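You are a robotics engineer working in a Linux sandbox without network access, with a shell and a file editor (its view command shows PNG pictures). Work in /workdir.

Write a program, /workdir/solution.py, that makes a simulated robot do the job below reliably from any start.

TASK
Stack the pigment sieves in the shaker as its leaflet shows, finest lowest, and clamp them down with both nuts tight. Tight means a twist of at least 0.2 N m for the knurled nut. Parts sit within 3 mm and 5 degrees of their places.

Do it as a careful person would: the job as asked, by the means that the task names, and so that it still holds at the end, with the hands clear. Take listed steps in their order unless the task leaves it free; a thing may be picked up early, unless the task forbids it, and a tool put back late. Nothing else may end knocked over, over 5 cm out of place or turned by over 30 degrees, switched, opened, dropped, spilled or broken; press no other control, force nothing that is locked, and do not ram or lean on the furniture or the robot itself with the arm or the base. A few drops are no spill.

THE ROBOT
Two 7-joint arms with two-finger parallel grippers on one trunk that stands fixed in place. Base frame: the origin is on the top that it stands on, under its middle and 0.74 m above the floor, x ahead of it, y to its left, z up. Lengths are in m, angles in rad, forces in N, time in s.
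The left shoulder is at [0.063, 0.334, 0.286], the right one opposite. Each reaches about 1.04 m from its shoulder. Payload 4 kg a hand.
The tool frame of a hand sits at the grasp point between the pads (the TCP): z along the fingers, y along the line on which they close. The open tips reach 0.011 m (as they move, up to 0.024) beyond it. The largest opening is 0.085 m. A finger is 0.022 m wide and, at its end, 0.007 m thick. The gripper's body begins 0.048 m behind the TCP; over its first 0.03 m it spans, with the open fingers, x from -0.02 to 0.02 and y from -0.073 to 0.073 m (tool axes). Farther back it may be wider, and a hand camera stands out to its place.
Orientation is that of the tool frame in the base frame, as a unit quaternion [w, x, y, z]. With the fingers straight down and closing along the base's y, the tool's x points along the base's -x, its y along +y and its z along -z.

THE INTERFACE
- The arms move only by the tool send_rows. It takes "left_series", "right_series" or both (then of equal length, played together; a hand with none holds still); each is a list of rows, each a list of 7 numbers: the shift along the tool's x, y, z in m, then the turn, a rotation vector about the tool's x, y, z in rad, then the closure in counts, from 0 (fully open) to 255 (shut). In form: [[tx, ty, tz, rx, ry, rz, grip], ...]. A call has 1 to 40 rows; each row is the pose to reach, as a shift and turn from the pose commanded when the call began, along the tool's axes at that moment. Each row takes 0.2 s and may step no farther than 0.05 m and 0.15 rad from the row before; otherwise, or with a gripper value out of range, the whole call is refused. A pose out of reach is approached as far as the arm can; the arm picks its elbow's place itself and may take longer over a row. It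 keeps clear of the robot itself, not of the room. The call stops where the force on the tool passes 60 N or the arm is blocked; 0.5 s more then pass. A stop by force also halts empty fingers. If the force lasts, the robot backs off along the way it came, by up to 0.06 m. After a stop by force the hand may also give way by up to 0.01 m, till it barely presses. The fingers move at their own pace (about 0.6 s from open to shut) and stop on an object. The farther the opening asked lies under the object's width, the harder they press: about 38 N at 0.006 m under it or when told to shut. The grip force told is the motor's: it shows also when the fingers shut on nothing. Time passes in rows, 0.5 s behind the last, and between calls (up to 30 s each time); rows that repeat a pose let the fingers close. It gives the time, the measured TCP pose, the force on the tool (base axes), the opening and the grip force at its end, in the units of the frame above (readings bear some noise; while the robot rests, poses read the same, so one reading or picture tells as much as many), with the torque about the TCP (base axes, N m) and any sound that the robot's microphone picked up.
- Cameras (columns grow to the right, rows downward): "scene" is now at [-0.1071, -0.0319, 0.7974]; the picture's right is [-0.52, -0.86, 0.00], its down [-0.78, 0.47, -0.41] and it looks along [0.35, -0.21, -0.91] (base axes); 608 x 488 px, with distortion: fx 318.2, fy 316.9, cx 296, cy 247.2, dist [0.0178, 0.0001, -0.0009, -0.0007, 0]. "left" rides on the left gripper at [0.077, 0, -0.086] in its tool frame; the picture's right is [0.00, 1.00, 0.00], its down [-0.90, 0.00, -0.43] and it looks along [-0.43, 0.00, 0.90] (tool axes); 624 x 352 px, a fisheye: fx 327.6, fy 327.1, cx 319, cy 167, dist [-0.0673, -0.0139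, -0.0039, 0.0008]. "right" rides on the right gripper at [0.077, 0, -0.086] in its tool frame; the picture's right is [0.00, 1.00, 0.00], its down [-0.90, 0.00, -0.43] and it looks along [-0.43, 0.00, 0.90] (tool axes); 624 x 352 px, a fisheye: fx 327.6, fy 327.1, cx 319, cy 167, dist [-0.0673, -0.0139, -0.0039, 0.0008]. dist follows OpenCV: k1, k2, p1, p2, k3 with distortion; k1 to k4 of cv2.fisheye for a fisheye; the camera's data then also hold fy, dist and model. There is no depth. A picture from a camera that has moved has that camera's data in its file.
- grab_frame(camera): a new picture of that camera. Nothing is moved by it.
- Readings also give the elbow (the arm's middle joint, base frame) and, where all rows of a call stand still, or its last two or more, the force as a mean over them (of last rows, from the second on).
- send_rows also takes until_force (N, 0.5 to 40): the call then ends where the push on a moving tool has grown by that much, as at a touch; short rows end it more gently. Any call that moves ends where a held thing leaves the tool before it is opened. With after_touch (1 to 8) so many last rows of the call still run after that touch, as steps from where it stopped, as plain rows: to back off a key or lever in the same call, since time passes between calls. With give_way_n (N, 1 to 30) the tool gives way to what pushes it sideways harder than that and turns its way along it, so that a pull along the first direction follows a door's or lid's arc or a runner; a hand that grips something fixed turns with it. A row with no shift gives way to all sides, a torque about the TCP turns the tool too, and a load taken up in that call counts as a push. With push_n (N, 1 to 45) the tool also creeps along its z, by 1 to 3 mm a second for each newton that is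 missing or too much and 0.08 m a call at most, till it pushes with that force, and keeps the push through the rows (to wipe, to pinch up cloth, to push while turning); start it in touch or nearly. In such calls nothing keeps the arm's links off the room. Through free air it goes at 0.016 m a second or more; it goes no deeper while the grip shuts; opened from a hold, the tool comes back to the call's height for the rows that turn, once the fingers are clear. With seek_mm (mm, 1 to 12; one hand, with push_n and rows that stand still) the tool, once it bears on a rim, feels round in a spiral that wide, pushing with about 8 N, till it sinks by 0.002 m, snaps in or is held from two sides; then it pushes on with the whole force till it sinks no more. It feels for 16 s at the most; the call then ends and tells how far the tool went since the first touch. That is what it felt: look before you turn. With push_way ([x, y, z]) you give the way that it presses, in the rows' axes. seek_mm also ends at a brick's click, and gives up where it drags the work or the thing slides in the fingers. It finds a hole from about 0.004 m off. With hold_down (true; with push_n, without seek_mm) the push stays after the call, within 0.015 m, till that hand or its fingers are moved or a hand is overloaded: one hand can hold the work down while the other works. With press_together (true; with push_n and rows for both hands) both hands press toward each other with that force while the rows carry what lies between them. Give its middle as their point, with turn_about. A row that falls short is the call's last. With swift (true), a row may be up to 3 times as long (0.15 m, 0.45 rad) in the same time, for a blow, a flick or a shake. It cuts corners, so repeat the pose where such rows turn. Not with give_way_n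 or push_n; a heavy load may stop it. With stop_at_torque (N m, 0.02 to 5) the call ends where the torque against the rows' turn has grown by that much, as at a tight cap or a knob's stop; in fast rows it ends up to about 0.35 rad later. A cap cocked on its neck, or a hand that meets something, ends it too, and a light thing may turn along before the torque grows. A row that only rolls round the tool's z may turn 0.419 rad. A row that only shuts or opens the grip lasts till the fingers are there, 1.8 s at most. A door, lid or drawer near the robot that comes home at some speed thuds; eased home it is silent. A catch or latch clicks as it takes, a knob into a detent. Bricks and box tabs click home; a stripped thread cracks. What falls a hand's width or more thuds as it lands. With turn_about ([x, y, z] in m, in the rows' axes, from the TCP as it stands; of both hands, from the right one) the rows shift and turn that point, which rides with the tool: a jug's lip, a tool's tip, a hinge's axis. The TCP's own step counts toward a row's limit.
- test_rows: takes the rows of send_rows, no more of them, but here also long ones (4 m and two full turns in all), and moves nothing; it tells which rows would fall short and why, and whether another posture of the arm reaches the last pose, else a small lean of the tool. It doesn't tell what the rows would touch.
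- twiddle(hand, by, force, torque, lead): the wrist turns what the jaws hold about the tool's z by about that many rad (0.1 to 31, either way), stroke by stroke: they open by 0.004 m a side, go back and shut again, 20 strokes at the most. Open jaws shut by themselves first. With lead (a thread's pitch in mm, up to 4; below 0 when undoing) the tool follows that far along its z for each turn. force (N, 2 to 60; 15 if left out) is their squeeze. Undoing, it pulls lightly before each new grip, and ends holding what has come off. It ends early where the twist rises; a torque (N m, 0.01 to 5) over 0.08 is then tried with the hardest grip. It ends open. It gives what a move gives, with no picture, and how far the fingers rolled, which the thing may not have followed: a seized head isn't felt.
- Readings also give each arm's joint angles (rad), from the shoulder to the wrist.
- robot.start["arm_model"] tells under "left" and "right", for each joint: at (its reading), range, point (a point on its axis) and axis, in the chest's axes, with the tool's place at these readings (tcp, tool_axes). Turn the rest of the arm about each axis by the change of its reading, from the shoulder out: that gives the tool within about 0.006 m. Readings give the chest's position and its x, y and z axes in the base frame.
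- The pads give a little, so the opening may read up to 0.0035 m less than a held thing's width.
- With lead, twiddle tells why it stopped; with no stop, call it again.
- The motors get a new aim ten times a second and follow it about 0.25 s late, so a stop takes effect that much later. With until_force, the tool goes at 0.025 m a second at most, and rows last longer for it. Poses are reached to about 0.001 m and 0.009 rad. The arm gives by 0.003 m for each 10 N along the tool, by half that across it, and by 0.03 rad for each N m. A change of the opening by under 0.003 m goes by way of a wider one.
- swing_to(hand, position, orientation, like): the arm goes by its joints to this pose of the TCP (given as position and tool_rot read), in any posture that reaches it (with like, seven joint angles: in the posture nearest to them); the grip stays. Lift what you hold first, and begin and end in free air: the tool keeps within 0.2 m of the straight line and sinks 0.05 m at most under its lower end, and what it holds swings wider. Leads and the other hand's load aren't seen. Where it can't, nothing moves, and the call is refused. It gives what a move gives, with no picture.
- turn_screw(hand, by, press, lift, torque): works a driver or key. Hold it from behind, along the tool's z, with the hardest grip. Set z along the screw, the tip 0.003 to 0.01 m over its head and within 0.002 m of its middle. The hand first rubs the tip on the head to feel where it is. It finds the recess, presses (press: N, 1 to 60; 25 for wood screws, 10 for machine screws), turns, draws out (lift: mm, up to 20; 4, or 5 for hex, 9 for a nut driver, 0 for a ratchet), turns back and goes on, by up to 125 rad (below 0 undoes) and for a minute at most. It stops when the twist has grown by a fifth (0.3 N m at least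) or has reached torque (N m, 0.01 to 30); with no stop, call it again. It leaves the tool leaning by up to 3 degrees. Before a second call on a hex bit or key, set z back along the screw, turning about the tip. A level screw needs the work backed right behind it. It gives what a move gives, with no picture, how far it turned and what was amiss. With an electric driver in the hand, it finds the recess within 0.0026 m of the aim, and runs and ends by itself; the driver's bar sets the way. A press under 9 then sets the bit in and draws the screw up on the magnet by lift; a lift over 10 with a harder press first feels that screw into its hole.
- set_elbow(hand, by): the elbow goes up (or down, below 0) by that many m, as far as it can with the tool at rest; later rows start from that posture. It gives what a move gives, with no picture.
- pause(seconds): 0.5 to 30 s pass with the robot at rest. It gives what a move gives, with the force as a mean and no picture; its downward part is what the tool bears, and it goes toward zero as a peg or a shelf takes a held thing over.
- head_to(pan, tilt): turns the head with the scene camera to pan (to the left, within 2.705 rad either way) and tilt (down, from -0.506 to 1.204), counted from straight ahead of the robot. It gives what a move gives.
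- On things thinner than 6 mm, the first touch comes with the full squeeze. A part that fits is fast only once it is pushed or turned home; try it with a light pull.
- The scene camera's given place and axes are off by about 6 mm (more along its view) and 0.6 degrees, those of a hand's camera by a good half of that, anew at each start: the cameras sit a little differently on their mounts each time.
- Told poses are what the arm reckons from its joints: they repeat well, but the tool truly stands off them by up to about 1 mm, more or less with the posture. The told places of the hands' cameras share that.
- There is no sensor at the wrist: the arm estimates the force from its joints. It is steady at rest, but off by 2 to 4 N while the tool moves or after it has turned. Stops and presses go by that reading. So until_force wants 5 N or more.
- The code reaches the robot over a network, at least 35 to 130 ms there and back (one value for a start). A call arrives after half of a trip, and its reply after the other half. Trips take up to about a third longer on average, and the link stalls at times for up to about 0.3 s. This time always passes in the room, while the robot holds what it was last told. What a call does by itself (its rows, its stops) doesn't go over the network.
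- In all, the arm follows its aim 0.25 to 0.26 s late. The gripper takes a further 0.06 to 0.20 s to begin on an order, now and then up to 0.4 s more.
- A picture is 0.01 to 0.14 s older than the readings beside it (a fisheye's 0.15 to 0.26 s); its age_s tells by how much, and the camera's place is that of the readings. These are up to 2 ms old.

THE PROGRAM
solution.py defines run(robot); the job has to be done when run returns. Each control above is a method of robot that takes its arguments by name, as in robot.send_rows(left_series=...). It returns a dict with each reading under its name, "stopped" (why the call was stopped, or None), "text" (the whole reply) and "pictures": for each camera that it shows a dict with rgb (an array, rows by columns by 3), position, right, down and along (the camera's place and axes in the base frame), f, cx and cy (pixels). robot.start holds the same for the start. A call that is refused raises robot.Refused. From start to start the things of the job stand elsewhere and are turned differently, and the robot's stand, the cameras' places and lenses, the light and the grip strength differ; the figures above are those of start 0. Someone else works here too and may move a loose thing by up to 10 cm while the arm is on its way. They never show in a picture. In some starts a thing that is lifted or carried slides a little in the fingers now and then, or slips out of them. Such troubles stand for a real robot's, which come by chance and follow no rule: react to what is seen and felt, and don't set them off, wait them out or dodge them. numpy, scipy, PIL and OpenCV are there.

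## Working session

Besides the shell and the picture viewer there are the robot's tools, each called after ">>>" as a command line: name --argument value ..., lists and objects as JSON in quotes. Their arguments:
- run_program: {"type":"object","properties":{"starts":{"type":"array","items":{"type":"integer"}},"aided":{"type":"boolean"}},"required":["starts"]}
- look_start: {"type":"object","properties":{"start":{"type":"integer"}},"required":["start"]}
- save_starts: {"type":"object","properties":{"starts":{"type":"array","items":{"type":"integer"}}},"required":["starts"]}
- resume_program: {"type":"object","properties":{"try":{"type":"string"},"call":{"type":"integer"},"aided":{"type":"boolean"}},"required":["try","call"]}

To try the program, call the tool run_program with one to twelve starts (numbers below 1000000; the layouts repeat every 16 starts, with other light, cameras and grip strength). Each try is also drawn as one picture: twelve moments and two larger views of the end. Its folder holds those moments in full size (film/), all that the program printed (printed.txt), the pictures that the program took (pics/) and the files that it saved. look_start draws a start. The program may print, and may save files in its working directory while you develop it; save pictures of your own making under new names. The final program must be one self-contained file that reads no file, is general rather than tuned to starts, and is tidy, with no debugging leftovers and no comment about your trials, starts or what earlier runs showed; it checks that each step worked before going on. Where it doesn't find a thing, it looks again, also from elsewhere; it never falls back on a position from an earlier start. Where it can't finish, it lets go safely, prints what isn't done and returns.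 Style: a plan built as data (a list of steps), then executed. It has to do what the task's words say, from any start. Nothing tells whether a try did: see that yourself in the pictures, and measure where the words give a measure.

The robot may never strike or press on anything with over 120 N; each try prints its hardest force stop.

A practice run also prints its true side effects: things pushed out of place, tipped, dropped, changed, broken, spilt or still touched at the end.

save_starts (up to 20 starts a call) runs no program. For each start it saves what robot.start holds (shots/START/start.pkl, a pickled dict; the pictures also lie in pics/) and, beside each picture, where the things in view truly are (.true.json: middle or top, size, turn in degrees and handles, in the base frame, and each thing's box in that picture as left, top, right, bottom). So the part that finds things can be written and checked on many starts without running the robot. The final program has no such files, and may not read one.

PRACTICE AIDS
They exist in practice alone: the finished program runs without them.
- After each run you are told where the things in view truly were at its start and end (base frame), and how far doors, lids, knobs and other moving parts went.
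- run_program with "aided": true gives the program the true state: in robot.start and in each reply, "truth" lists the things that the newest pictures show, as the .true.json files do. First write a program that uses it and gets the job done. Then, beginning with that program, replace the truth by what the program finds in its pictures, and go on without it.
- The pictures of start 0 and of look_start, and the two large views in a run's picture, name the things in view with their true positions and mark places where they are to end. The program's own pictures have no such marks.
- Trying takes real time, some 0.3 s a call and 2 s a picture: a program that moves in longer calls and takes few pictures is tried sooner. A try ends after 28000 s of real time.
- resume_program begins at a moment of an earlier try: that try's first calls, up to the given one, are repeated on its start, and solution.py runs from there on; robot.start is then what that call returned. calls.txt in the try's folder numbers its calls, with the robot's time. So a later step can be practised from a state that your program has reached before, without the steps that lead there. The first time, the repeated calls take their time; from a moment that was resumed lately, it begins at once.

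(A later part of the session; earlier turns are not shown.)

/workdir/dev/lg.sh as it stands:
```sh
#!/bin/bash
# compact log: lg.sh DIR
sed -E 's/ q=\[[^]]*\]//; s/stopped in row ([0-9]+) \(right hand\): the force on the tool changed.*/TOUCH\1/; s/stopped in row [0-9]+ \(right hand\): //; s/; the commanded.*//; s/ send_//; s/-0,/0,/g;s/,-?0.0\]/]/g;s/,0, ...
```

>>> run_program --starts '[57,59,61,62,63,64,65,66]' --aided true

```text
start 57: the program ran to its end; ended at 222 s after 96 calls; force stops 0; side effects: none; picture: runs/029_start57/film.png
truly, at the start (base frame, m): catch pan middle [0.206, -0.085, 0.026], turned 90.0 degrees; test sieve middle [0.321, -0.575, 0.026], turned 112.0 degrees; test sieve middle [0.261, -0.19, 0.026], turned 77.0 degrees; test sieve middle [0.241, -0.475, 0.026], turned 103.0 degrees; test sieve middle [0.336, -0.09, 0.026], turned 68.0 degrees; sieve cover middle [0.201, -0.575, 0.026], turned 90.0 degrees; clamp bar middle [0.416, -0.33, 0.023], turned 90.0 degrees; knurled nut middle [0.391, -0.474, 0.017], turned -90.0 degrees; knurled nut middle [0.391, -0.186, 0.017], turned -90.0 degrees; sieve shaker base middle [0.271, -0.33, 0.094], turned 90.0 degrees; sieve board middle [0.301, -0.33, 0.01], turned 90.0 degrees; painting t-shirt middle [0.312, -0.774, 0.038], its own corners (two of the hem, then the upper outer ends) [[0.32, -0.854, 0.006], [0.309, -0.782, 0.005], [0.41, -0.725, 0.005], [0.236, -0.829, 0.005]], the middle of its top edge [0.336, -0.686, 0.012], 20% lying open; basket middle [0.321, -0.778, 0.035], turned 0.0 degrees; empty paint tube middle [0.211, 0.098, 0.045], turned 90.0 degrees
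truly, at the end (base frame, m): catch pan middle [0.206, -0.085, 0.026], turned 90.0 degrees; test sieve middle [0.321, -0.575, 0.026], turned 112.0 degrees; test sieve middle [0.261, -0.19, 0.026], turned 77.0 degrees; test sieve middle [0.241, -0.475, 0.026], turned 103.0 degrees; test sieve middle [0.336, -0.09, 0.026], turned 68.0 degrees; sieve cover middle [0.202, -0.575, 0.026], turned 90.0 degrees; clamp bar middle [0.416, -0.33, 0.023], turned 90.0 degrees; knurled nut middle [0.391, -0.474, 0.017], turned -90.0 degrees; knurled nut middle [0.391, -0.186, 0.017], turned -90.0 degrees; sieve shaker base middle [0.271, -0.33, 0.094], turned 90.0 degrees; painting t-shirt middle [0.312, -0.774, 0.038], its own corners (two of the hem, then the upper outer ends) [[0.32, -0.854, 0.006], [0.309, -0.782, 0.005], [0.41, -0.725, 0.005], [0.236, -0.829, 0.005]], the middle of its top edge [0.336, -0.686, 0.012], 20% lying open; sieve board middle [0.301, -0.33, 0.01], turned 90.0 degrees; basket middle [0.321, -0.778, 0.035], turned 0.0 degrees; brass nozzle middle [0.211, 0.158, 0.029], turned 90.0 degrees; brass screw cap middle [0.206, 0.44, 0.008], turned -90.0 degrees; leaflet middle [-0.112, -0.326, 0.133], turned 93.0 degrees
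Could not fit the catch pan: the fingers met something.
Could not fit the catch pan: the fingers met something.
Could not fit the catch pan: the fingers met something.
Could not fit the catch pan: the fingers met something.
Could not fit the catch pan: the fingers met something.
Could not fit the catch pan: the fingers met something.
Could not fit the catch pan: the fingers met something.
Could not fit the catch pan: the fingers met something.
Not done: fit the catch pan; fit the 125 um sieve; fit the 250 um sieve; fit the 500 um sieve; fit the 1000 um sieve; fit the cover; fit the clamp bar; fit the first nut; fit the second nut.

start 59: the program ran to its end; ended at 216 s after 96 calls; force stops 0; side effects: none; picture: runs/029_start59/film.png
truly, at the start (base frame, m): catch pan middle [0.206, -0.085, 0.026], turned 90.0 degrees; test sieve middle [0.321, -0.575, 0.026], turned 112.0 degrees; test sieve middle [0.261, -0.19, 0.026], turned 77.0 degrees; test sieve middle [0.241, -0.475, 0.026], turned 103.0 degrees; test sieve middle [0.336, -0.09, 0.026], turned 68.0 degrees; sieve cover middle [0.201, -0.575, 0.026], turned 90.0 degrees; clamp bar middle [0.416, -0.33, 0.023], turned 90.0 degrees; knurled nut middle [0.391, -0.474, 0.017], turned -90.0 degrees; knurled nut middle [0.391, -0.186, 0.017], turned -90.0 degrees; sieve shaker base middle [0.271, -0.33, 0.094], turned 90.0 degrees; sieve board middle [0.301, -0.33, 0.01], turned 90.0 degrees; painting t-shirt middle [0.312, -0.774, 0.038], its own corners (two of the hem, then the upper outer ends) [[0.32, -0.854, 0.006], [0.309, -0.782, 0.005], [0.41, -0.725, 0.005], [0.236, -0.829, 0.005]], the middle of its top edge [0.336, -0.686, 0.012], 20% lying open; basket middle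 [0.321, -0.778, 0.035], turned 0.0 degrees; empty paint tube middle [0.211, 0.098, 0.045], turned 90.0 degrees; brass nozzle middle [0.211, 0.158, 0.029], turned 90.0 degrees
truly, at the end (base frame, m): catch pan middle [0.206, -0.085, 0.026], turned 90.0 degrees; test sieve middle [0.321, -0.575, 0.026], turned 112.0 degrees; test sieve middle [0.261, -0.19, 0.026], turned 77.0 degrees; test sieve middle [0.241, -0.475, 0.026], turned 103.0 degrees; test sieve middle [0.336, -0.09, 0.026], turned 68.0 degrees; sieve cover middle [0.202, -0.575, 0.026], turned 90.0 degrees; clamp bar middle [0.416, -0.33, 0.023], turned 90.0 degrees; knurled nut middle [0.391, -0.474, 0.017], turned -90.0 degrees; knurled nut middle [0.391, -0.186, 0.017], turned -90.0 degrees; sieve shaker base middle [0.271, -0.33, 0.094], turned 90.0 degrees; painting t-shirt middle [0.312, -0.774, 0.038], its own corners (two of the hem, then the upper outer ends) [[0.32, -0.854, 0.006], [0.309, -0.782, 0.005], [0.41, -0.725, 0.005], [0.236, -0.829, 0.005]], the middle of its top edge [0.336, -0.686, 0.012], 20% lying open; sieve board middle [0.301, -0.33, 0.01], turned 90.0 degrees; basket middle [0.321, -0.778, 0.035], turned 0.0 degrees; brass nozzle middle [0.211, 0.158, 0.029], turned 90.0 degrees; brass screw cap middle [0.206, 0.44, 0.008], turned -90.0 degrees; palm knob middle [0.211, 0.51, 0.012], turned -90.0 degrees
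Could not fit the catch pan: the fingers met something.
Could not fit the catch pan: the fingers met something.
Could not fit the catch pan: the fingers met something.
Could not fit the catch pan: the fingers met something.
Could not fit the catch pan: the fingers met something.
Could not fit the catch pan: the fingers met something.
Could not fit the catch pan: the fingers met something.
Could not fit the catch pan: the fingers met something.
Not done: fit the catch pan; fit the 125 um sieve; fit the 250 um sieve; fit the 500 um sieve; fit the 1000 um sieve; fit the cover; fit the clamp bar; fit the first nut; fit the second nut.

start 61: the program ran to its end; ended at 224 s after 99 calls; force stops 0; side effects: none; picture: runs/029_start61/film.png
truly, at the start (base frame, m): catch pan middle [0.206, -0.085, 0.026], turned 90.0 degrees; test sieve middle [0.321, -0.575, 0.026], turned 112.0 degrees; test sieve middle [0.261, -0.19, 0.026], turned 77.0 degrees; test sieve middle [0.241, -0.475, 0.026], turned 103.0 degrees; test sieve middle [0.336, -0.09, 0.026], turned 68.0 degrees; sieve cover middle [0.201, -0.575, 0.026], turned 90.0 degrees; clamp bar middle [0.416, -0.33, 0.023], turned 90.0 degrees; knurled nut middle [0.391, -0.474, 0.017], turned -90.0 degrees; knurled nut middle [0.391, -0.186, 0.017], turned -90.0 degrees; sieve shaker base middle [0.271, -0.33, 0.094], turned 90.0 degrees; sieve board middle [0.301, -0.33, 0.01], turned 90.0 degrees; painting t-shirt middle [0.312, -0.774, 0.038], its own corners (two of the hem, then the upper outer ends) [[0.32, -0.854, 0.006], [0.308, -0.782, 0.005], [0.41, -0.725, 0.005], [0.236, -0.829, 0.005]], the middle of its top edge [0.336, -0.687, 0.012], 20% lying open; basket middle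 [0.321, -0.778, 0.035], turned 0.0 degrees; empty paint tube middle [0.211, 0.098, 0.045], turned 90.0 degrees
truly, at the end (base frame, m): catch pan middle [0.206, -0.085, 0.026], turned 90.0 degrees; test sieve middle [0.321, -0.575, 0.026], turned 112.0 degrees; test sieve middle [0.261, -0.19, 0.026], turned 77.0 degrees; test sieve middle [0.241, -0.475, 0.026], turned 103.0 degrees; test sieve middle [0.336, -0.09, 0.026], turned 68.0 degrees; sieve cover middle [0.201, -0.575, 0.026], turned 90.0 degrees; clamp bar middle [0.416, -0.33, 0.023], turned 90.0 degrees; knurled nut middle [0.391, -0.474, 0.017], turned -90.0 degrees; knurled nut middle [0.391, -0.186, 0.017], turned -90.0 degrees; sieve shaker base middle [0.271, -0.33, 0.094], turned 90.0 degrees; painting t-shirt middle [0.312, -0.774, 0.038], its own corners (two of the hem, then the upper outer ends) [[0.32, -0.854, 0.006], [0.308, -0.782, 0.005], [0.41, -0.725, 0.005], [0.236, -0.829, 0.005]], the middle of its top edge [0.336, -0.687, 0.012], 20% lying open; sieve board middle [0.301, -0.33, 0.01], turned 90.0 degrees; basket middle [0.321, -0.778, 0.035], turned 0.0 degrees; brass nozzle middle [0.211, 0.158, 0.029], turned 90.0 degrees; brass screw cap middle [0.206, 0.44, 0.008], turned -90.0 degrees; palm knob middle [0.211, 0.51, 0.012], turned -90.0 degrees
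Could not fit the catch pan: the fingers met something.
Could not fit the catch pan: the fingers met something.
Could not fit the catch pan: the fingers met something.
Could not fit the catch pan: the fingers met something.
Could not fit the catch pan: the fingers met something.
Could not fit the catch pan: the fingers met something.
Could not fit the catch pan: the fingers met something.
Could not fit the catch pan: the fingers met something.
Not done: fit the catch pan; fit the 125 um sieve; fit the 250 um sieve; fit the 500 um sieve; fit the 1000 um sieve; fit the cover; fit the clamp bar; fit the first nut; fit the second nut.

start 62: the program ran to its end; ended at 246 s after 110 calls; force stops 0; side effects: none; picture: runs/029_start62/film.png
truly, at the start (base frame, m): catch pan middle [0.206, -0.085, 0.026], turned 90.0 degrees; test sieve middle [0.321, -0.575, 0.026], turned 112.0 degrees; test sieve middle [0.261, -0.19, 0.026], turned 77.0 degrees; test sieve middle [0.241, -0.475, 0.026], turned 103.0 degrees; test sieve middle [0.336, -0.09, 0.026], turned 68.0 degrees; sieve cover middle [0.201, -0.575, 0.026], turned 90.0 degrees; clamp bar middle [0.416, -0.33, 0.023], turned 90.0 degrees; knurled nut middle [0.391, -0.474, 0.017], turned -90.0 degrees; knurled nut middle [0.391, -0.186, 0.017], turned -90.0 degrees; sieve board middle [0.301, -0.33, 0.01], turned 90.0 degrees; sieve shaker base middle [0.271, -0.33, 0.094], turned 90.0 degrees; painting t-shirt middle [0.312, -0.774, 0.038], its own corners (two of the hem, then the upper outer ends) [[0.32, -0.854, 0.006], [0.308, -0.782, 0.005], [0.41, -0.725, 0.005], [0.236, -0.829, 0.005]], the middle of its top edge [0.336, -0.687, 0.012], 20% lying open; basket middle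 [0.321, -0.778, 0.035], turned 0.0 degrees; empty paint tube middle [0.211, 0.098, 0.045], turned 90.0 degrees
truly, at the end (base frame, m): catch pan middle [0.206, -0.085, 0.026], turned 90.0 degrees; test sieve middle [0.321, -0.575, 0.026], turned 112.0 degrees; test sieve middle [0.261, -0.19, 0.026], turned 77.0 degrees; test sieve middle [0.241, -0.475, 0.026], turned 103.0 degrees; test sieve middle [0.336, -0.09, 0.026], turned 68.0 degrees; sieve cover middle [0.231, -0.567, 0.026], turned 87.0 degrees; clamp bar middle [0.416, -0.33, 0.023], turned 90.0 degrees; knurled nut middle [0.391, -0.474, 0.017], turned -90.0 degrees; knurled nut middle [0.391, -0.186, 0.017], turned -90.0 degrees; sieve shaker base middle [0.271, -0.33, 0.094], turned 90.0 degrees; painting t-shirt middle [0.312, -0.774, 0.038], its own corners (two of the hem, then the upper outer ends) [[0.32, -0.854, 0.006], [0.308, -0.782, 0.005], [0.41, -0.725, 0.005], [0.236, -0.829, 0.005]], the middle of its top edge [0.336, -0.687, 0.012], 20% lying open; sieve board middle [0.301, -0.33, 0.01], turned 90.0 degrees; basket middle [0.321, -0.778, 0.035], turned 0.0 degrees; brass nozzle middle [0.211, 0.158, 0.029], turned 90.0 degrees; brass screw cap middle [0.206, 0.44, 0.008], turned -90.0 degrees; leaflet middle [-0.102, -0.335, 0.133], turned 91.0 degrees
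Could not fit the catch pan: the fingers met something.
Could not fit the catch pan: the fingers met something.
Could not fit the catch pan: the fingers met something.
Could not fit the catch pan: the fingers met something.
Could not fit the catch pan: the fingers met something.
Could not fit the catch pan: the fingers met something.
Could not fit the catch pan: the fingers met something.
Could not fit the catch pan: the fingers met something.
Not done: fit the catch pan; fit the 125 um sieve; fit the 250 um sieve; fit the 500 um sieve; fit the 1000 um sieve; fit the cover; fit the clamp bar; fit the first nut; fit the second nut.

start 63: the program ran to its end; ended at 217 s after 96 calls; force stops 0; side effects: none; picture: runs/029_start63/film.png
truly, at the start (base frame, m): catch pan middle [0.206, -0.085, 0.026], turned 90.0 degrees; test sieve middle [0.321, -0.575, 0.026], turned 112.0 degrees; test sieve middle [0.261, -0.19, 0.026], turned 77.0 degrees; test sieve middle [0.241, -0.475, 0.026], turned 103.0 degrees; test sieve middle [0.336, -0.09, 0.026], turned 68.0 degrees; sieve cover middle [0.201, -0.575, 0.026], turned 90.0 degrees; clamp bar middle [0.416, -0.33, 0.023], turned 90.0 degrees; knurled nut middle [0.391, -0.474, 0.017], turned -90.0 degrees; knurled nut middle [0.391, -0.186, 0.017], turned -90.0 degrees; sieve shaker base middle [0.271, -0.33, 0.094], turned 90.0 degrees; sieve board middle [0.301, -0.33, 0.01], turned 90.0 degrees; painting t-shirt middle [0.312, -0.774, 0.038], its own corners (two of the hem, then the upper outer ends) [[0.32, -0.854, 0.006], [0.309, -0.782, 0.005], [0.41, -0.725, 0.005], [0.236, -0.829, 0.005]], the middle of its top edge [0.336, -0.686, 0.012], 20% lying open; empty paint tube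 middle [0.211, 0.098, 0.045], turned 90.0 degrees; basket middle [0.321, -0.778, 0.035], turned 0.0 degrees
truly, at the end (base frame, m): catch pan middle [0.206, -0.085, 0.026], turned 90.0 degrees; test sieve middle [0.321, -0.575, 0.026], turned 112.0 degrees; test sieve middle [0.261, -0.19, 0.026], turned 77.0 degrees; test sieve middle [0.241, -0.475, 0.026], turned 103.0 degrees; test sieve middle [0.336, -0.09, 0.026], turned 68.0 degrees; sieve cover middle [0.201, -0.575, 0.026], turned 90.0 degrees; clamp bar middle [0.416, -0.33, 0.023], turned 90.0 degrees; knurled nut middle [0.391, -0.474, 0.017], turned -90.0 degrees; knurled nut middle [0.391, -0.186, 0.017], turned -90.0 degrees; painting t-shirt middle [0.312, -0.774, 0.038], its own corners (two of the hem, then the upper outer ends) [[0.32, -0.854, 0.006], [0.309, -0.782, 0.005], [0.41, -0.725, 0.005], [0.236, -0.829, 0.005]], the middle of its top edge [0.336, -0.686, 0.012], 20% lying open; basket middle [0.321, -0.778, 0.035], turned 0.0 degrees; sieve shaker base middle [0.271, -0.33, 0.094], turned 90.0 degrees; sieve board middle [0.301, -0.33, 0.01], turned 90.0 degrees; brass nozzle middle [0.211, 0.158, 0.029], turned 90.0 degrees; brass screw cap middle [0.206, 0.44, 0.008], turned -90.0 degrees; leaflet middle [-0.135, -0.345, 0.133], turned 81.0 degrees
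Could not fit the catch pan: the fingers met something.
Could not fit the catch pan: the fingers met something.
Could not fit the catch pan: the fingers met something.
Could not fit the catch pan: the fingers met something.
Could not fit the catch pan: the fingers met something.
Could not fit the catch pan: the fingers met something.
Could not fit the catch pan: the fingers met something.
Could not fit the catch pan: the fingers met something.
Not done: fit the catch pan; fit the 125 um sieve; fit the 250 um sieve; fit the 500 um sieve; fit the 1000 um sieve; fit the cover; fit the clamp bar; fit the first nut; fit the second nut.

start 64: the program ran to its end; ended at 234 s after 100 calls; force stops 0; side effects: none; picture: runs/029_start64/film.png
truly, at the start (base frame, m): catch pan middle [0.206, -0.085, 0.026], turned 90.0 degrees; test sieve middle [0.321, -0.575, 0.026], turned 112.0 degrees; test sieve middle [0.261, -0.19, 0.026], turned 77.0 degrees; test sieve middle [0.241, -0.475, 0.026], turned 103.0 degrees; test sieve middle [0.336, -0.09, 0.026], turned 68.0 degrees; sieve cover middle [0.201, -0.575, 0.026], turned 90.0 degrees; clamp bar middle [0.416, -0.33, 0.023], turned 90.0 degrees; knurled nut middle [0.391, -0.474, 0.017], turned -90.0 degrees; knurled nut middle [0.391, -0.186, 0.017], turned -90.0 degrees; sieve shaker base middle [0.271, -0.33, 0.094], turned 90.0 degrees; sieve board middle [0.301, -0.33, 0.01], turned 90.0 degrees; painting t-shirt middle [0.312, -0.774, 0.038], its own corners (two of the hem, then the upper outer ends) [[0.32, -0.854, 0.006], [0.308, -0.782, 0.005], [0.41, -0.725, 0.005], [0.236, -0.829, 0.005]], the middle of its top edge [0.336, -0.687, 0.012], 20% lying open; basket middle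 [0.321, -0.778, 0.035], turned 0.0 degrees; empty paint tube middle [0.211, 0.098, 0.045], turned 90.0 degrees
truly, at the end (base frame, m): catch pan middle [0.206, -0.085, 0.026], turned 90.0 degrees; test sieve middle [0.321, -0.575, 0.026], turned 112.0 degrees; test sieve middle [0.261, -0.19, 0.026], turned 77.0 degrees; test sieve middle [0.241, -0.475, 0.026], turned 103.0 degrees; test sieve middle [0.336, -0.09, 0.026], turned 68.0 degrees; sieve cover middle [0.201, -0.574, 0.026], turned 90.0 degrees; clamp bar middle [0.416, -0.33, 0.023], turned 90.0 degrees; knurled nut middle [0.391, -0.474, 0.017], turned -90.0 degrees; knurled nut middle [0.391, -0.186, 0.017], turned -90.0 degrees; sieve shaker base middle [0.271, -0.33, 0.094], turned 90.0 degrees; painting t-shirt middle [0.312, -0.774, 0.038], its own corners (two of the hem, then the upper outer ends) [[0.32, -0.854, 0.006], [0.308, -0.782, 0.005], [0.41, -0.725, 0.005], [0.236, -0.829, 0.005]], the middle of its top edge [0.336, -0.687, 0.012], 20% lying open; sieve board middle [0.301, -0.33, 0.01], turned 90.0 degrees; basket middle [0.321, -0.778, 0.035], turned 0.0 degrees; brass nozzle middle [0.211, 0.158, 0.029], turned 90.0 degrees; brass screw cap middle [0.206, 0.44, 0.008], turned -90.0 degrees; palm knob middle [0.211, 0.51, 0.012], turned -90.0 degrees
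Could not fit the catch pan: the fingers met something.
Could not fit the catch pan: the fingers met something.
Could not fit the catch pan: the fingers met something.
Could not fit the catch pan: the fingers met something.
Could not fit the catch pan: the fingers met something.
Could not fit the catch pan: the fingers met something.
Could not fit the catch pan: the fingers met something.
Could not fit the catch pan: the fingers met something.
Not done: fit the catch pan; fit the 125 um sieve; fit the 250 um sieve; fit the 500 um sieve; fit the 1000 um sieve; fit the cover; fit the clamp bar; fit the first nut; fit the second nut.

start 65: the program ran to its end; ended at 243 s after 100 calls; force stops 0; side effects: none; picture: runs/029_start65/film.png
truly, at the start (base frame, m): catch pan middle [0.206, -0.085, 0.026], turned 90.0 degrees; test sieve middle [0.321, -0.575, 0.026], turned 112.0 degrees; test sieve middle [0.261, -0.19, 0.026], turned 77.0 degrees; test sieve middle [0.241, -0.475, 0.026], turned 103.0 degrees; test sieve middle [0.336, -0.09, 0.026], turned 68.0 degrees; sieve cover middle [0.201, -0.575, 0.026], turned 90.0 degrees; clamp bar middle [0.416, -0.33, 0.023], turned 90.0 degrees; knurled nut middle [0.391, -0.474, 0.017], turned -90.0 degrees; knurled nut middle [0.391, -0.186, 0.017], turned -90.0 degrees; sieve shaker base middle [0.271, -0.33, 0.094], turned 90.0 degrees; sieve board middle [0.301, -0.33, 0.01], turned 90.0 degrees; empty paint tube middle [0.211, 0.098, 0.045], turned 90.0 degrees; painting t-shirt middle [0.312, -0.774, 0.038], its own corners (two of the hem, then the upper outer ends) [[0.32, -0.854, 0.006], [0.308, -0.782, 0.005], [0.41, -0.725, 0.005], [0.236, -0.829, 0.005]], the middle of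 its top edge [0.336, -0.687, 0.012], 20% lying open; brass nozzle middle [0.211, 0.158, 0.029], turned 90.0 degrees; basket middle [0.321, -0.778, 0.035], turned 0.0 degrees
truly, at the end (base frame, m): catch pan middle [0.206, -0.085, 0.026], turned 90.0 degrees; test sieve middle [0.321, -0.575, 0.026], turned 112.0 degrees; test sieve middle [0.261, -0.19, 0.026], turned 77.0 degrees; test sieve middle [0.241, -0.475, 0.026], turned 103.0 degrees; test sieve middle [0.336, -0.09, 0.026], turned 68.0 degrees; sieve cover middle [0.201, -0.574, 0.026], turned 90.0 degrees; clamp bar middle [0.416, -0.33, 0.023], turned 90.0 degrees; knurled nut middle [0.391, -0.474, 0.017], turned -90.0 degrees; knurled nut middle [0.391, -0.186, 0.017], turned -90.0 degrees; sieve shaker base middle [0.271, -0.33, 0.094], turned 90.0 degrees; painting t-shirt middle [0.312, -0.774, 0.038], its own corners (two of the hem, then the upper outer ends) [[0.32, -0.854, 0.006], [0.308, -0.782, 0.005], [0.41, -0.725, 0.005], [0.236, -0.829, 0.005]], the middle of its top edge [0.336, -0.687, 0.012], 20% lying open; sieve board middle [0.301, -0.33, 0.01], turned 90.0 degrees; basket middle [0.321, -0.778, 0.035], turned 0.0 degrees; brass nozzle middle [0.211, 0.158, 0.029], turned 90.0 degrees; brass screw cap middle [0.206, 0.44, 0.008], turned -90.0 degrees; leaflet middle [-0.127, -0.37, 0.133], turned 82.0 degrees
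Could not fit the catch pan: the fingers met something.
Could not fit the catch pan: the fingers met something.
Could not fit the catch pan: the fingers met something.
Could not fit the catch pan: the fingers met something.
Could not fit the catch pan: the fingers met something.
Could not fit the catch pan: the fingers met something.
Could not fit the catch pan: the fingers met something.
Could not fit the catch pan: the fingers met something.
Not done: fit the catch pan; fit the 125 um sieve; fit the 250 um sieve; fit the 500 um sieve; fit the 1000 um sieve; fit the cover; fit the clamp bar; fit the first nut; fit the second nut.

start 66: the program ran to its end; ended at 227 s after 97 calls; force stops 0; side effects: none; picture: runs/029_start66/film.png
truly, at the start (base frame, m): catch pan middle [0.206, -0.085, 0.026], turned 90.0 degrees; test sieve middle [0.321, -0.575, 0.026], turned 112.0 degrees; test sieve middle [0.261, -0.19, 0.026], turned 77.0 degrees; test sieve middle [0.241, -0.475, 0.026], turned 103.0 degrees; test sieve middle [0.336, -0.09, 0.026], turned 68.0 degrees; sieve cover middle [0.201, -0.575, 0.026], turned 90.0 degrees; clamp bar middle [0.416, -0.33, 0.023], turned 90.0 degrees; knurled nut middle [0.391, -0.474, 0.017], turned -90.0 degrees; knurled nut middle [0.391, -0.186, 0.017], turned -90.0 degrees; sieve shaker base middle [0.271, -0.33, 0.094], turned 90.0 degrees; sieve board middle [0.301, -0.33, 0.01], turned 90.0 degrees; painting t-shirt middle [0.312, -0.774, 0.038], its own corners (two of the hem, then the upper outer ends) [[0.32, -0.854, 0.006], [0.308, -0.782, 0.005], [0.41, -0.725, 0.005], [0.236, -0.829, 0.005]], the middle of its top edge [0.336, -0.687, 0.012], 20% lying open; empty paint tube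 middle [0.211, 0.098, 0.045], turned 90.0 degrees; basket middle [0.321, -0.778, 0.035], turned 0.0 degrees
truly, at the end (base frame, m): catch pan middle [0.206, -0.085, 0.026], turned 90.0 degrees; test sieve middle [0.321, -0.575, 0.026], turned 112.0 degrees; test sieve middle [0.261, -0.19, 0.026], turned 77.0 degrees; test sieve middle [0.241, -0.475, 0.026], turned 103.0 degrees; test sieve middle [0.336, -0.09, 0.026], turned 68.0 degrees; sieve cover middle [0.2, -0.574, 0.026], turned 90.0 degrees; clamp bar middle [0.416, -0.33, 0.023], turned 90.0 degrees; knurled nut middle [0.391, -0.474, 0.017], turned -90.0 degrees; knurled nut middle [0.391, -0.186, 0.017], turned -90.0 degrees; sieve shaker base middle [0.271, -0.33, 0.094], turned 90.0 degrees; painting t-shirt middle [0.312, -0.774, 0.038], its own corners (two of the hem, then the upper outer ends) [[0.32, -0.854, 0.006], [0.308, -0.782, 0.005], [0.41, -0.725, 0.005], [0.236, -0.829, 0.005]], the middle of its top edge [0.336, -0.687, 0.012], 20% lying open; sieve board middle [0.301, -0.33, 0.01], turned 90.0 degrees; basket middle [0.321, -0.778, 0.035], turned 0.0 degrees; brass nozzle middle [0.211, 0.158, 0.029], turned 90.0 degrees; brass screw cap middle [0.206, 0.44, 0.008], turned -90.0 degrees; palm knob middle [0.211, 0.51, 0.012], turned -90.0 degrees
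Could not fit the catch pan: the fingers met something.
Could not fit the catch pan: the fingers met something.
Could not fit the catch pan: the fingers met something.
Could not fit the catch pan: the fingers met something.
Could not fit the catch pan: the fingers met something.
Could not fit the catch pan: the fingers met something.
Could not fit the catch pan: the fingers met something.
Could not fit the catch pan: the fingers met something.
Not done: fit the catch pan; fit the 125 um sieve; fit the 250 um sieve; fit the 500 um sieve; fit the 1000 um sieve; fit the cover; fit the clamp bar; fit the first nut; fit the second nut.
```

```bash
cd /workdir/dev && ./lg.sh 029_start57 | grep -i find | head -20; wc -l p*.py; grep -n "def measure" -A60 p2_vis.py
```

```text
  find shaker [272.2,-327.5,9.0]y89.7t0.0 []
  find 1000 um sieve [336.2,-90.1,9.0]y-0.1t0.0 [0.3, 0.32, 0.89]
  find 500 um sieve [241.4,-475.3,9.0]y0.5t0.0 [0.16, 0.22, 0.82]
  find 250 um sieve [261.2,-190.3,9.0]y1.6t0.0 [0.12, 0.22, 0.94, 0.95]
  find 125 um sieve [321.3,-575.9,9.0]y0.2t0.0 [0.87, 0.88, 0.97]
  find catch pan [202.4,-574.8,-14.0]y-0.1t0.9 [0.42, 0.48, 0.92, 0.99]
  find cover [205.9,-85.4,32.2]y-0.2t1.0 [0.61, 0.75, 0.76, 0.92]
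  find clamp bar [416.1,-330.0,19.0]y90.1t0.0 [0.49, 0.54, 0.59, 0.98]
  find first nut [391.1,-186.1,9.0]y0.1t0.0 [0.77, 0.79, 0.99, 1.0]
  find second nut [391.5,-474.0,9.0]y0.1t0.0 [0.73, 0.76, 0.79, 0.99]
  213 p1_geo.py
  345 p2_vis.py
  137 p3_arm.py
  123 p4_bench.py
  484 p5_job.py
 1302 total
43:    def measure(self, colour):
44-        if colour not in self.measures:
45-            self.measures[colour] = COLOURS[colour][0](*np.moveaxis(self.logs, 2, 0))
46-        return self.measures[colour]
47-
48-    def project(self, points, eye=None):
49-        local = apply(inverse(self.eye if eye is None else eye), points)
50-        radius = np.hypot(local[..., 0], local[..., 1]) + 1e-12
51-        angle = np.minimum(np.arctan2(radius, local[..., 2]), 1.4)
52-        scale = angle * np.polyval([*self.picture["dist"][::-1], 1], angle ** 2) / radius
53-        focal = np.array([self.picture["f"], self.picture["fy"]])
54-        return local[..., :2] * scale[..., None] * focal + self.middle
55-
56-    def hull(self, points, spacing=3.0):
57-        """Points along the outline of a convex body, about `spacing` pixels apart."""
58-        local = apply(inverse(self.eye), points)
59-        flat = local[:, :2] / np.maximum(local[:, 2:], 0.005)
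60-        loop = points[cv2.convexHull(1000 * flat.astype(np.float32), returnPoints=False).ravel()]
61-        loop = np.vstack([loop, loop[:1]])
62-        run = np.r_[0, np.cumsum(norm(np.diff(self.project(loop), axis=0), axis=1))]
63-        steps = np.linspace(0, run[-1], int(np.clip(run[-1] / spacing, 16, 200)), endpoint=False)
64-        return np.column_stack([np.interp(steps, run, loop[:, i]) for i in range(3)])
65-
66-    def covered(self, bodies, margin=0):
67-        """A mask of the pixels that these convex bodies cover."""
68-        mask = np.zeros(self.size, np.uint8)
69-        for points in bodies:
70-            cv2.fillPoly(mask, [np.round(self.project(self.hull(points))).astype(np.int32)], 1)
71-        return cv2.dilate(mask, np.ones((2 * margin + 1,) * 2, np.uint8)) > 0
72-
73-    def clear(self, bodies=()):
74-        """A mask of the pixels in which neither the fingers nor these bodies are in the way."""
75-        rows, columns = np.indices(self.size)
76-        mask = np.hypot(columns - self.middle[0], rows - self.middle[1]) < 0.92 * self.picture["f"]
77-        mask[:3] = mask[-3:] = mask[:, :3] = mask[:, -3:] = False
78-        return (mask & ~self.covered([*self.fingers, *bodies], 3)).astype(np.float32)
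79-
80-
81-def sample(image, pixels):
82-    """The image's values at these (column, row) places; 0 outside it."""
83-    grid = pixels.astype(np.float32).reshape(-1, pixels.shape[-2], 2)
84-    values = cv2.remap(image, grid, None, cv2.INTER_LINEAR)
85-    return values.reshape(pixels.shape[:-1] + image.shape[2:])
86-
87-
88-# The visible share of an edge: points in the part's frame, their pixels, and their normals away from the colour.
89-Trace = namedtuple("Trace", "number colour points pixels normals share")
90-
91-
92-def traces(view, shape, place, clear):
93-    """The visible edges of a shape at this pose."""
94-    found = []
95-    for number, (form, colour, solids) in enumerate(shape.edges):
96-        ends = [apply(place, solids[0].loop(solids[0].z1)), apply(place, solids[-1].loop(solids[-1].z0))]
97-        near, far = sorted(ends, key=lambda loop: norm(loop.mean(0) - view.eye[:3, 3]))
98-        whole = apply(place, np.vstack([solid.corners() for solid in solids]))
99-        points = view.hull(whole if form in ("hull", "flank") else near)
100-        pixels = view.project(points)
101-        along = np.roll(pixels, -1, 0) - np.roll(pixels, 1, 0)
102-        normals = along[:, ::-1] * [1, -1] / (norm(along, axis=1, keepdims=True) + 1e-9)
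103-        keep = sample(clear, pixels) > 0.99
--
311:def measure(shape, guess, sights):
312-    """The pose near `guess` that suits the pictures, with its agreement.
313-
314-    The shape keeps the height and tilt of the guess unless the pictures clearly tell otherwise.
315-    """
316-    spin = [1, 1, 1, 1, 1, shape in (SHAKER, BAR) or abs(guess[2, 2]) < 0.5]
317-    level = Target(shape, guess, SLIDING * spin, sights)
318-    fit([level], (7, 4, 3, 2))
319-    agreement = level.agreement()
320-    if shape is not SHAKER and agreement < 0.88:
321-        free = Target(shape, level.place(), FREE * spin, sights)
322-        fit([free], (9, 7, 5, 4, 3, 2))
323-        rise = shape.heights(free.place()) - shape.heights(level.place())
324-        if free.agreement() > agreement + 0.12 and (rise.max() > 4 * MM or rise.min() < -6 * MM):
325-            return free.agreement(), settled(shape, free.place())
326-    return agreement, level.place()
327-
328-
329-def label_turn(shape, place, sights):
330-    """The turn from a sieve's front to the middle of its white label, or 0 if that is not seen."""
331-    angles = np.arange(360) * DEG
332-    outward = np.column_stack([np.sin(angles), -np.cos(angles), 0 * angles]) @ place[:3, :3].T
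333-    band = np.array([apply(place, z * UP) + WALL.r * outward for z in (0.018, 0.022, 0.026)])
334-    colour, paleness = shape.edges[0].colour, np.zeros(360)
335-    for view, clear in sights:
336-        outline = traces(view, shape, place, clear)[0]
337-        if outline.share > 0.5:
338-            full = np.percentile(sample(view.measure(colour), outline.pixels - 2 * outline.normals), 70)
339-            to_eye = view.eye[:3, 3] - band
340-            facing = np.maximum((to_eye * outward).sum(2) / norm(to_eye, axis=2) - 0.25, 0)
341-            pixels = view.project(band)
342-            pale = np.clip(0.5 - sample(view.measure(colour), pixels) / full, -0.3, 0.3)
343-            paleness += (facing * sample(clear, pixels) * pale).mean(0)
344-    scores = sum(np.roll(paleness, shift) for shift in range(-30, 31))
345-    return angles[scores.argmax()] if scores.max() > 0.3 else 0.0
```

```bash
cd /workdir/dev && diff bak4/p2_vis.py p2_vis.py; cat t37.py; cat t34.py
```

```text
304a305,310
> def settled(shape, place):
>     """A shape that seems all but flat on the board is taken to be flat on it."""
>     flat = pose([*place[:2, 3], BOARD_Z], bearing(place[:3, 0]) * UP)
>     return flat if np.abs(shape.heights(flat) - shape.heights(place)).max() < 6.5 * MM else place
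> 
> 
318,319c324,325
<         if free.agreement() > agreement + 0.12 and rise.max() > 4 * MM:
<             return free.agreement(), free.place()
---
>         if free.agreement() > agreement + 0.12 and (rise.max() > 4 * MM or rise.min() < -6 * MM):
>             return free.agreement(), settled(shape, free.place())
exec(open('vt.py').read())
R='../runs/028_start57';cam=runcam(R);j=fakejob();b=j.bench;j.spots=dict(b.places)
for p in STACK[:-1]: b.places[p]=b.seat(p);b.fitted.add(p)
fs=[f for f in sorted(glob.glob(R+'/*.pkl')) if 251<int(f[-7:-4])<300];print([f[-7:-4] for f in fs])
S=lambda T:(T[:3,3]*1e3,round(bearing(T[:3,0])/DEG),round(tilt_of(T)/DEG))
vs=[loadv(f,cam) for f in fs]
P=b.find(CLAMP,vs[:2],T0['bar'][:3,3],.2);print(S(P));b.note(CLAMP,P);print(b.confirm(CLAMP,vs[2:3]),S(b.places[CLAMP]))
g=j.choose_grasp(CLAMP);print(S(b.places[CLAMP]@g.turn@g.tool),S(g.stopover@g.tool))
print(b.confirm(CLAMP,vs[3:4]),S(b.places[CLAMP]))
print(S(b.find(CLAMP,vs[4:6],T0['bar'][:3,3],.2)))
exec(open('vt.py').read())
def survey(R):
    fs=sorted(glob.glob(R+'/*.pkl'))
    j=fakejob();j.bench=Bench();cam=j.arm.camera
    v=loadv(fs[0],cam);align_with_pads([v]);j.note_shaker(j.bench.find(BASE,[v],v.hand[:3,3],.35))
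    it=iter(fs[1:6]);j.arm.look=lambda:loadv(next(it),cam);j.travel=lambda g:None
    j.survey()
    old=runcam(R)
    err=[norm(j.bench.places[PT[k]][:2,3]-XY[k])*1e3 for k in XY];tl=max(tilt_of(p) for p in j.bench.places.values())/DEG
    v=loadv(fs[6],cam);a,p=measure(PAN,j.bench.places[RINGS[0]],j.bench.sights(RINGS[0],[v],.009))
    v=loadv(fs[6],old);a0,p0=measure(PAN,j.bench.places[RINGS[0]],j.bench.sights(RINGS[0],[v],.009))
    print(R[-11:],mv(inverse(old.mount)@cam.mount),'maxerr %.1f tilt %.1f'%(max(err),tl),'pan %.2f'%a,p[:2,3]*1e3,'old %.2f'%a0,p0[:2,3]*1e3,flush=True)
for R in sys.argv[1:]: survey(R)
```

```bash
cd /workdir/dev && cat p1_geo.py
```

```text
"""Stack the pigment sieves in their shaker and clamp them down with the two knurled nuts.

The order is the leaflet's: catch pan, the sieves from the finest to the coarsest, cover, clamp
bar, nuts. One hand does the work. Its camera finds each part by fitting the part's known outline
to the edges in a picture; it does so right before each grasp, in the hand, and after letting go.

Lengths are in m and angles in rad. A pose is a 4 x 4 matrix in the base frame.
"""
from collections import namedtuple
from dataclasses import dataclass
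from itertools import dropwhile, product

import cv2
import numpy as np
from scipy.spatial.transform import Rotation

MM = 0.001
DEG = np.pi / 180
UP = np.array([0.0, 0.0, 1.0])


# ---------------------------------------------------------------------------------- poses

def pose(position=(0, 0, 0), turn=(0, 0, 0)):
    """The pose with this position and rotation vector."""
    matrix = np.eye(4)
    matrix[:3, :3] = Rotation.from_rotvec(turn).as_matrix()
    matrix[:3, 3] = position
    return matrix


def apply(matrix, points):
    return np.asarray(points, float) @ matrix[:3, :3].T + matrix[:3, 3]


def moved_to(matrix, position):
    return pose(np.asarray(position) - matrix[:3, 3]) @ matrix


def raised(matrix, by):
    return pose(by * UP) @ matrix


def at_height(matrix, z):
    return raised(matrix, z - matrix[2, 3])


def heading(angle):
    return np.array([np.cos(angle), np.sin(angle), 0.0])


def bearing(vector):
    return np.arctan2(vector[1], vector[0])


def wrapped(angle, period=2 * np.pi):
    return (angle + period / 2) % period - period / 2


def tilt_of(matrix):
    return np.arccos(np.clip(matrix[2, 2], -1, 1))


def turn_of(matrix):
    return Rotation.from_matrix(matrix[:3, :3]).as_rotvec()


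def apart(a, b):
    """The distance between two poses as seen from above."""
    return norm(a[:2, 3] - b[:2, 3])


inverse = np.linalg.inv
norm = np.linalg.norm


class Prism(namedtuple("Prism", "z0 z1 r hx hy x y", defaults=(0, 0, 0, 0, 0))):
    """An upright solid from z0 to z1: the rectangle of half sides hx, hy at x, y, grown by r."""

    def loop(self, z):
        """Points round the solid at this height."""
        count = 48 if self.r else 4
        angles = (np.arange(count) + 0.5) * 2 * np.pi / count
        c, s = np.cos(angles), np.sin(angles)
        return np.column_stack([self.x + self.hx * np.sign(c) + self.r * c,
                                self.y + self.hy * np.sign(s) + self.r * s, np.full(count, z)])

    def corners(self):
        return np.vstack([self.loop(self.z0), self.loop(self.z1)])

    def filling(self):
        """Points throughout the solid, no more than 8 mm apart."""
        corners = self.corners()
        ticks = [np.linspace(a, b, 2 + int((b - a) / 0.008)) for a, b in zip(corners.min(0), corners.max(0))]
        grid = np.stack(np.meshgrid(*ticks), -1).reshape(-1, 3)
        return np.vstack([corners, grid[self.distance(grid) < 2 * MM]])

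    def bevelled(self, across, down):
        """Two solids whose hull is this one with its upper and lower edges taken off."""
        return [self._replace(z0=self.z0 + down, z1=self.z1 - down), self._replace(r=self.r - across)]

    def distance(self, points):
        """How far the points are from the solid; negative inside it."""
        q = np.abs(points[..., :2] - [self.x, self.y]) - [self.hx, self.hy]
        side = norm(np.maximum(q, 0), axis=-1) + np.minimum(q.max(-1), 0) - self.r
        end = np.maximum(self.z0 - points[..., 2], points[..., 2] - self.z1)
        return np.hypot(np.maximum(side, 0), np.maximum(end, 0)) + np.minimum(np.maximum(side, end), 0)


# ---------------------------------------------------------------------------------- the kit

BOARD_Z = 0.009             # top of the board on which the kit lies
POST_X = 0.060              # the posts stand this far from the shaker's middle
POST_TOP = 0.1695
PITCH = 1.25 * MM           # of the posts' thread
NUT_TRAVEL = 6.5 * MM       # from the top of its post down to the bar

# A colour: a measure made of the logarithms of red, green and blue that is higher on the thing
# than beside it, and the drop of that measure which counts as a clear edge.
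COLOURS = {
    "dark": (lambda r, g, b: -np.exp((r + g) / 4), 0.07),
    "steel": (lambda r, g, b: b - r + 0.6 * np.exp(r), 0.06),
    "blue": (lambda r, g, b: 1 - np.exp(np.maximum(r, g) - b), 0.18),
    "green": (lambda r, g, b: 1 - np.exp(0.7 * r + 0.3 * b - g), 0.12),
    "yellow": (lambda r, g, b: 1 - np.exp(b - np.minimum(r, g)), 0.14),
    "red": (lambda r, g, b: 1 - np.exp(g - r), 0.14),
}
PURITY = {"blue": 0.22, "green": 0.17, "yellow": 0.28, "red": 0.25}    # the least measure on the thing itself

# An edge that shows in pictures: the "hull" round some solids, the "flank" of that hull which faces
# the picture's middle, the nearer "mouth" of one solid, or the "window" that can be seen through
# from the top of the first to the bottom of the last.
Edge = namedtuple("Edge", "form colour solids")


class Shape(namedtuple("Shape", "kind solids edges")):
    def heights(self, place):
        """The heights of the shape's corners at this pose."""
        return apply(place, np.vstack([solid.corners() for solid in self.solids]))[:, 2]


WALL, FOOT = Prism(0.007, 0.034, 0.0379), Prism(0, 0.007, 0.0345)
BORE, MESH = Prism(0.008, 0.034, 0.036), Prism(0.008, 0.008, 0.031)
PLATE = Prism(0, 0.012, 0.003, hx=0.077, hy=0.047)
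SEAT = Prism(0.012, 0.018, 0.041)
POSTS = [Prism(0.012, POST_TOP, 0.004, x=x) for x in (-POST_X, POST_X)]
FLANGE, KNOB = Prism(0.007, 0.0093, 0.0378), Prism(0.0093, 0.034, 0.007)
BEAM = Prism(0.0006, 0.0074, hx=0.075, hy=0.014)
KNURL, COLLAR, THREAD = Prism(0.005, 0.015, 0.0127), Prism(0, 0.005, 0.0076), Prism(0, 0.015, 0.004)

SHAKER = Shape("shaker", [PLATE, SEAT, *POSTS], [Edge("hull", "dark", PLATE.bevelled(0.003, 0.0022))])
PAN = Shape("ring", [WALL, FOOT], [Edge("mouth", "steel", [WALL])])
COVER = Shape("cover", [FLANGE, KNOB, FOOT], [Edge("mouth", "steel", [FLANGE])])
BAR = Shape("bar", [BEAM], [Edge("hull", "dark", [BEAM])])
NUT = Shape("nut", [KNURL, COLLAR], [Edge("hull", "yellow", [*KNURL.bevelled(1.2 * MM, 1.2 * MM), COLLAR]),
                                     Edge("mouth", "dark", [THREAD])])


def sieve(colour):
    edges = [Edge("hull", colour, [WALL, FOOT]), Edge("window", colour, [BORE, MESH])]
    return Shape("ring", [WALL, FOOT], edges)


@dataclass(eq=False)
class Part:
    """A part of the kit. Its frame is at the middle of its underside, with its front toward -y."""

    name: str
    shape: Shape
    seat: tuple = (0, 0, 0)     # its place in the shaker's frame
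    entry: float = 0            # how far it sinks into that place from where it could first catch


BASE = Part("shaker", SHAKER)
SIEVES = [Part("125 um sieve", sieve("blue"), (0, 0, 0.038), 0.008),
          Part("250 um sieve", sieve("green"), (0, 0, 0.064), 0.008),
          Part("500 um sieve", sieve("yellow"), (0, 0, 0.090), 0.008),
          Part("1000 um sieve", sieve("red"), (0, 0, 0.116), 0.008)]
RINGS = [Part("catch pan", PAN, (0, 0, 0.012), 0.006), *SIEVES]
LID = Part("cover", COVER, (0, 0, 0.143), 0.007)
CLAMP = Part("clamp bar", BAR, (0, 0, 0.153), 0.024)
NUTS = [Part("first nut", NUT, (-POST_X, 0, 0.1675), 0.002), Part("second nut", NUT, (POST_X, 0, 0.1675), 0.002)]
STACK = [*RINGS, LID, CLAMP]


# ---------------------------------------------------------------------------------- the hand

# The outline of the open finger pads in the tool frame.
PADS = Shape("pads", [], [Edge("flank", "dark", [Prism(-0.022, 0.0105, hx=0.0097, hy=0.00415, x=-0.0009, y=y)])
                          for y in (-0.04665, 0.04665)])

# The gripper's body, its camera, the box opposite to it and the wrist, in the tool frame.
HAND_BODY = [Prism(-0.31, -0.07, 0.042), Prism(-0.13, -0.072, hx=0.03, hy=0.021, x=0.067),
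             Prism(-0.125, -0.085, hx=0.013, hy=0.02, x=-0.045), Prism(-0.22, -0.14, hx=0.066, hy=0.047, x=0.019)]


def finger_tip(opening):
    """How far the finger tips reach beyond the TCP."""
    return 0.024 - 0.057 * (1 - np.sqrt(1 - (opening / 0.114 - 0.094) ** 2))


def finger_solids(opening):
    """Pads, finger ends and linkages in the tool frame."""
    tip, inner = finger_tip(opening), opening / 2

    def pair(z0, z1, hx, y0, y1):
        return [Prism(z0, z1, hx=hx, hy=(y1 - y0) / 2, y=side * (y0 + y1) / 2) for side in (-1, 1)]

    return (pair(tip - 0.038, tip, 0.011, inner, inner + 0.0075)
            + pair(tip - 0.038, tip - 0.007, 0.007, inner + 0.0075, inner + 0.015)
            + pair(-0.07, tip - 0.038, 0.010, inner + 0.004, inner + 0.018)
            + pair(-0.09, tip - 0.040, 0.008, inner + 0.018, inner + 0.035)
            + pair(-0.09, tip - 0.058, 0.014, inner + 0.004, max(0.062, inner + 0.032)))
```

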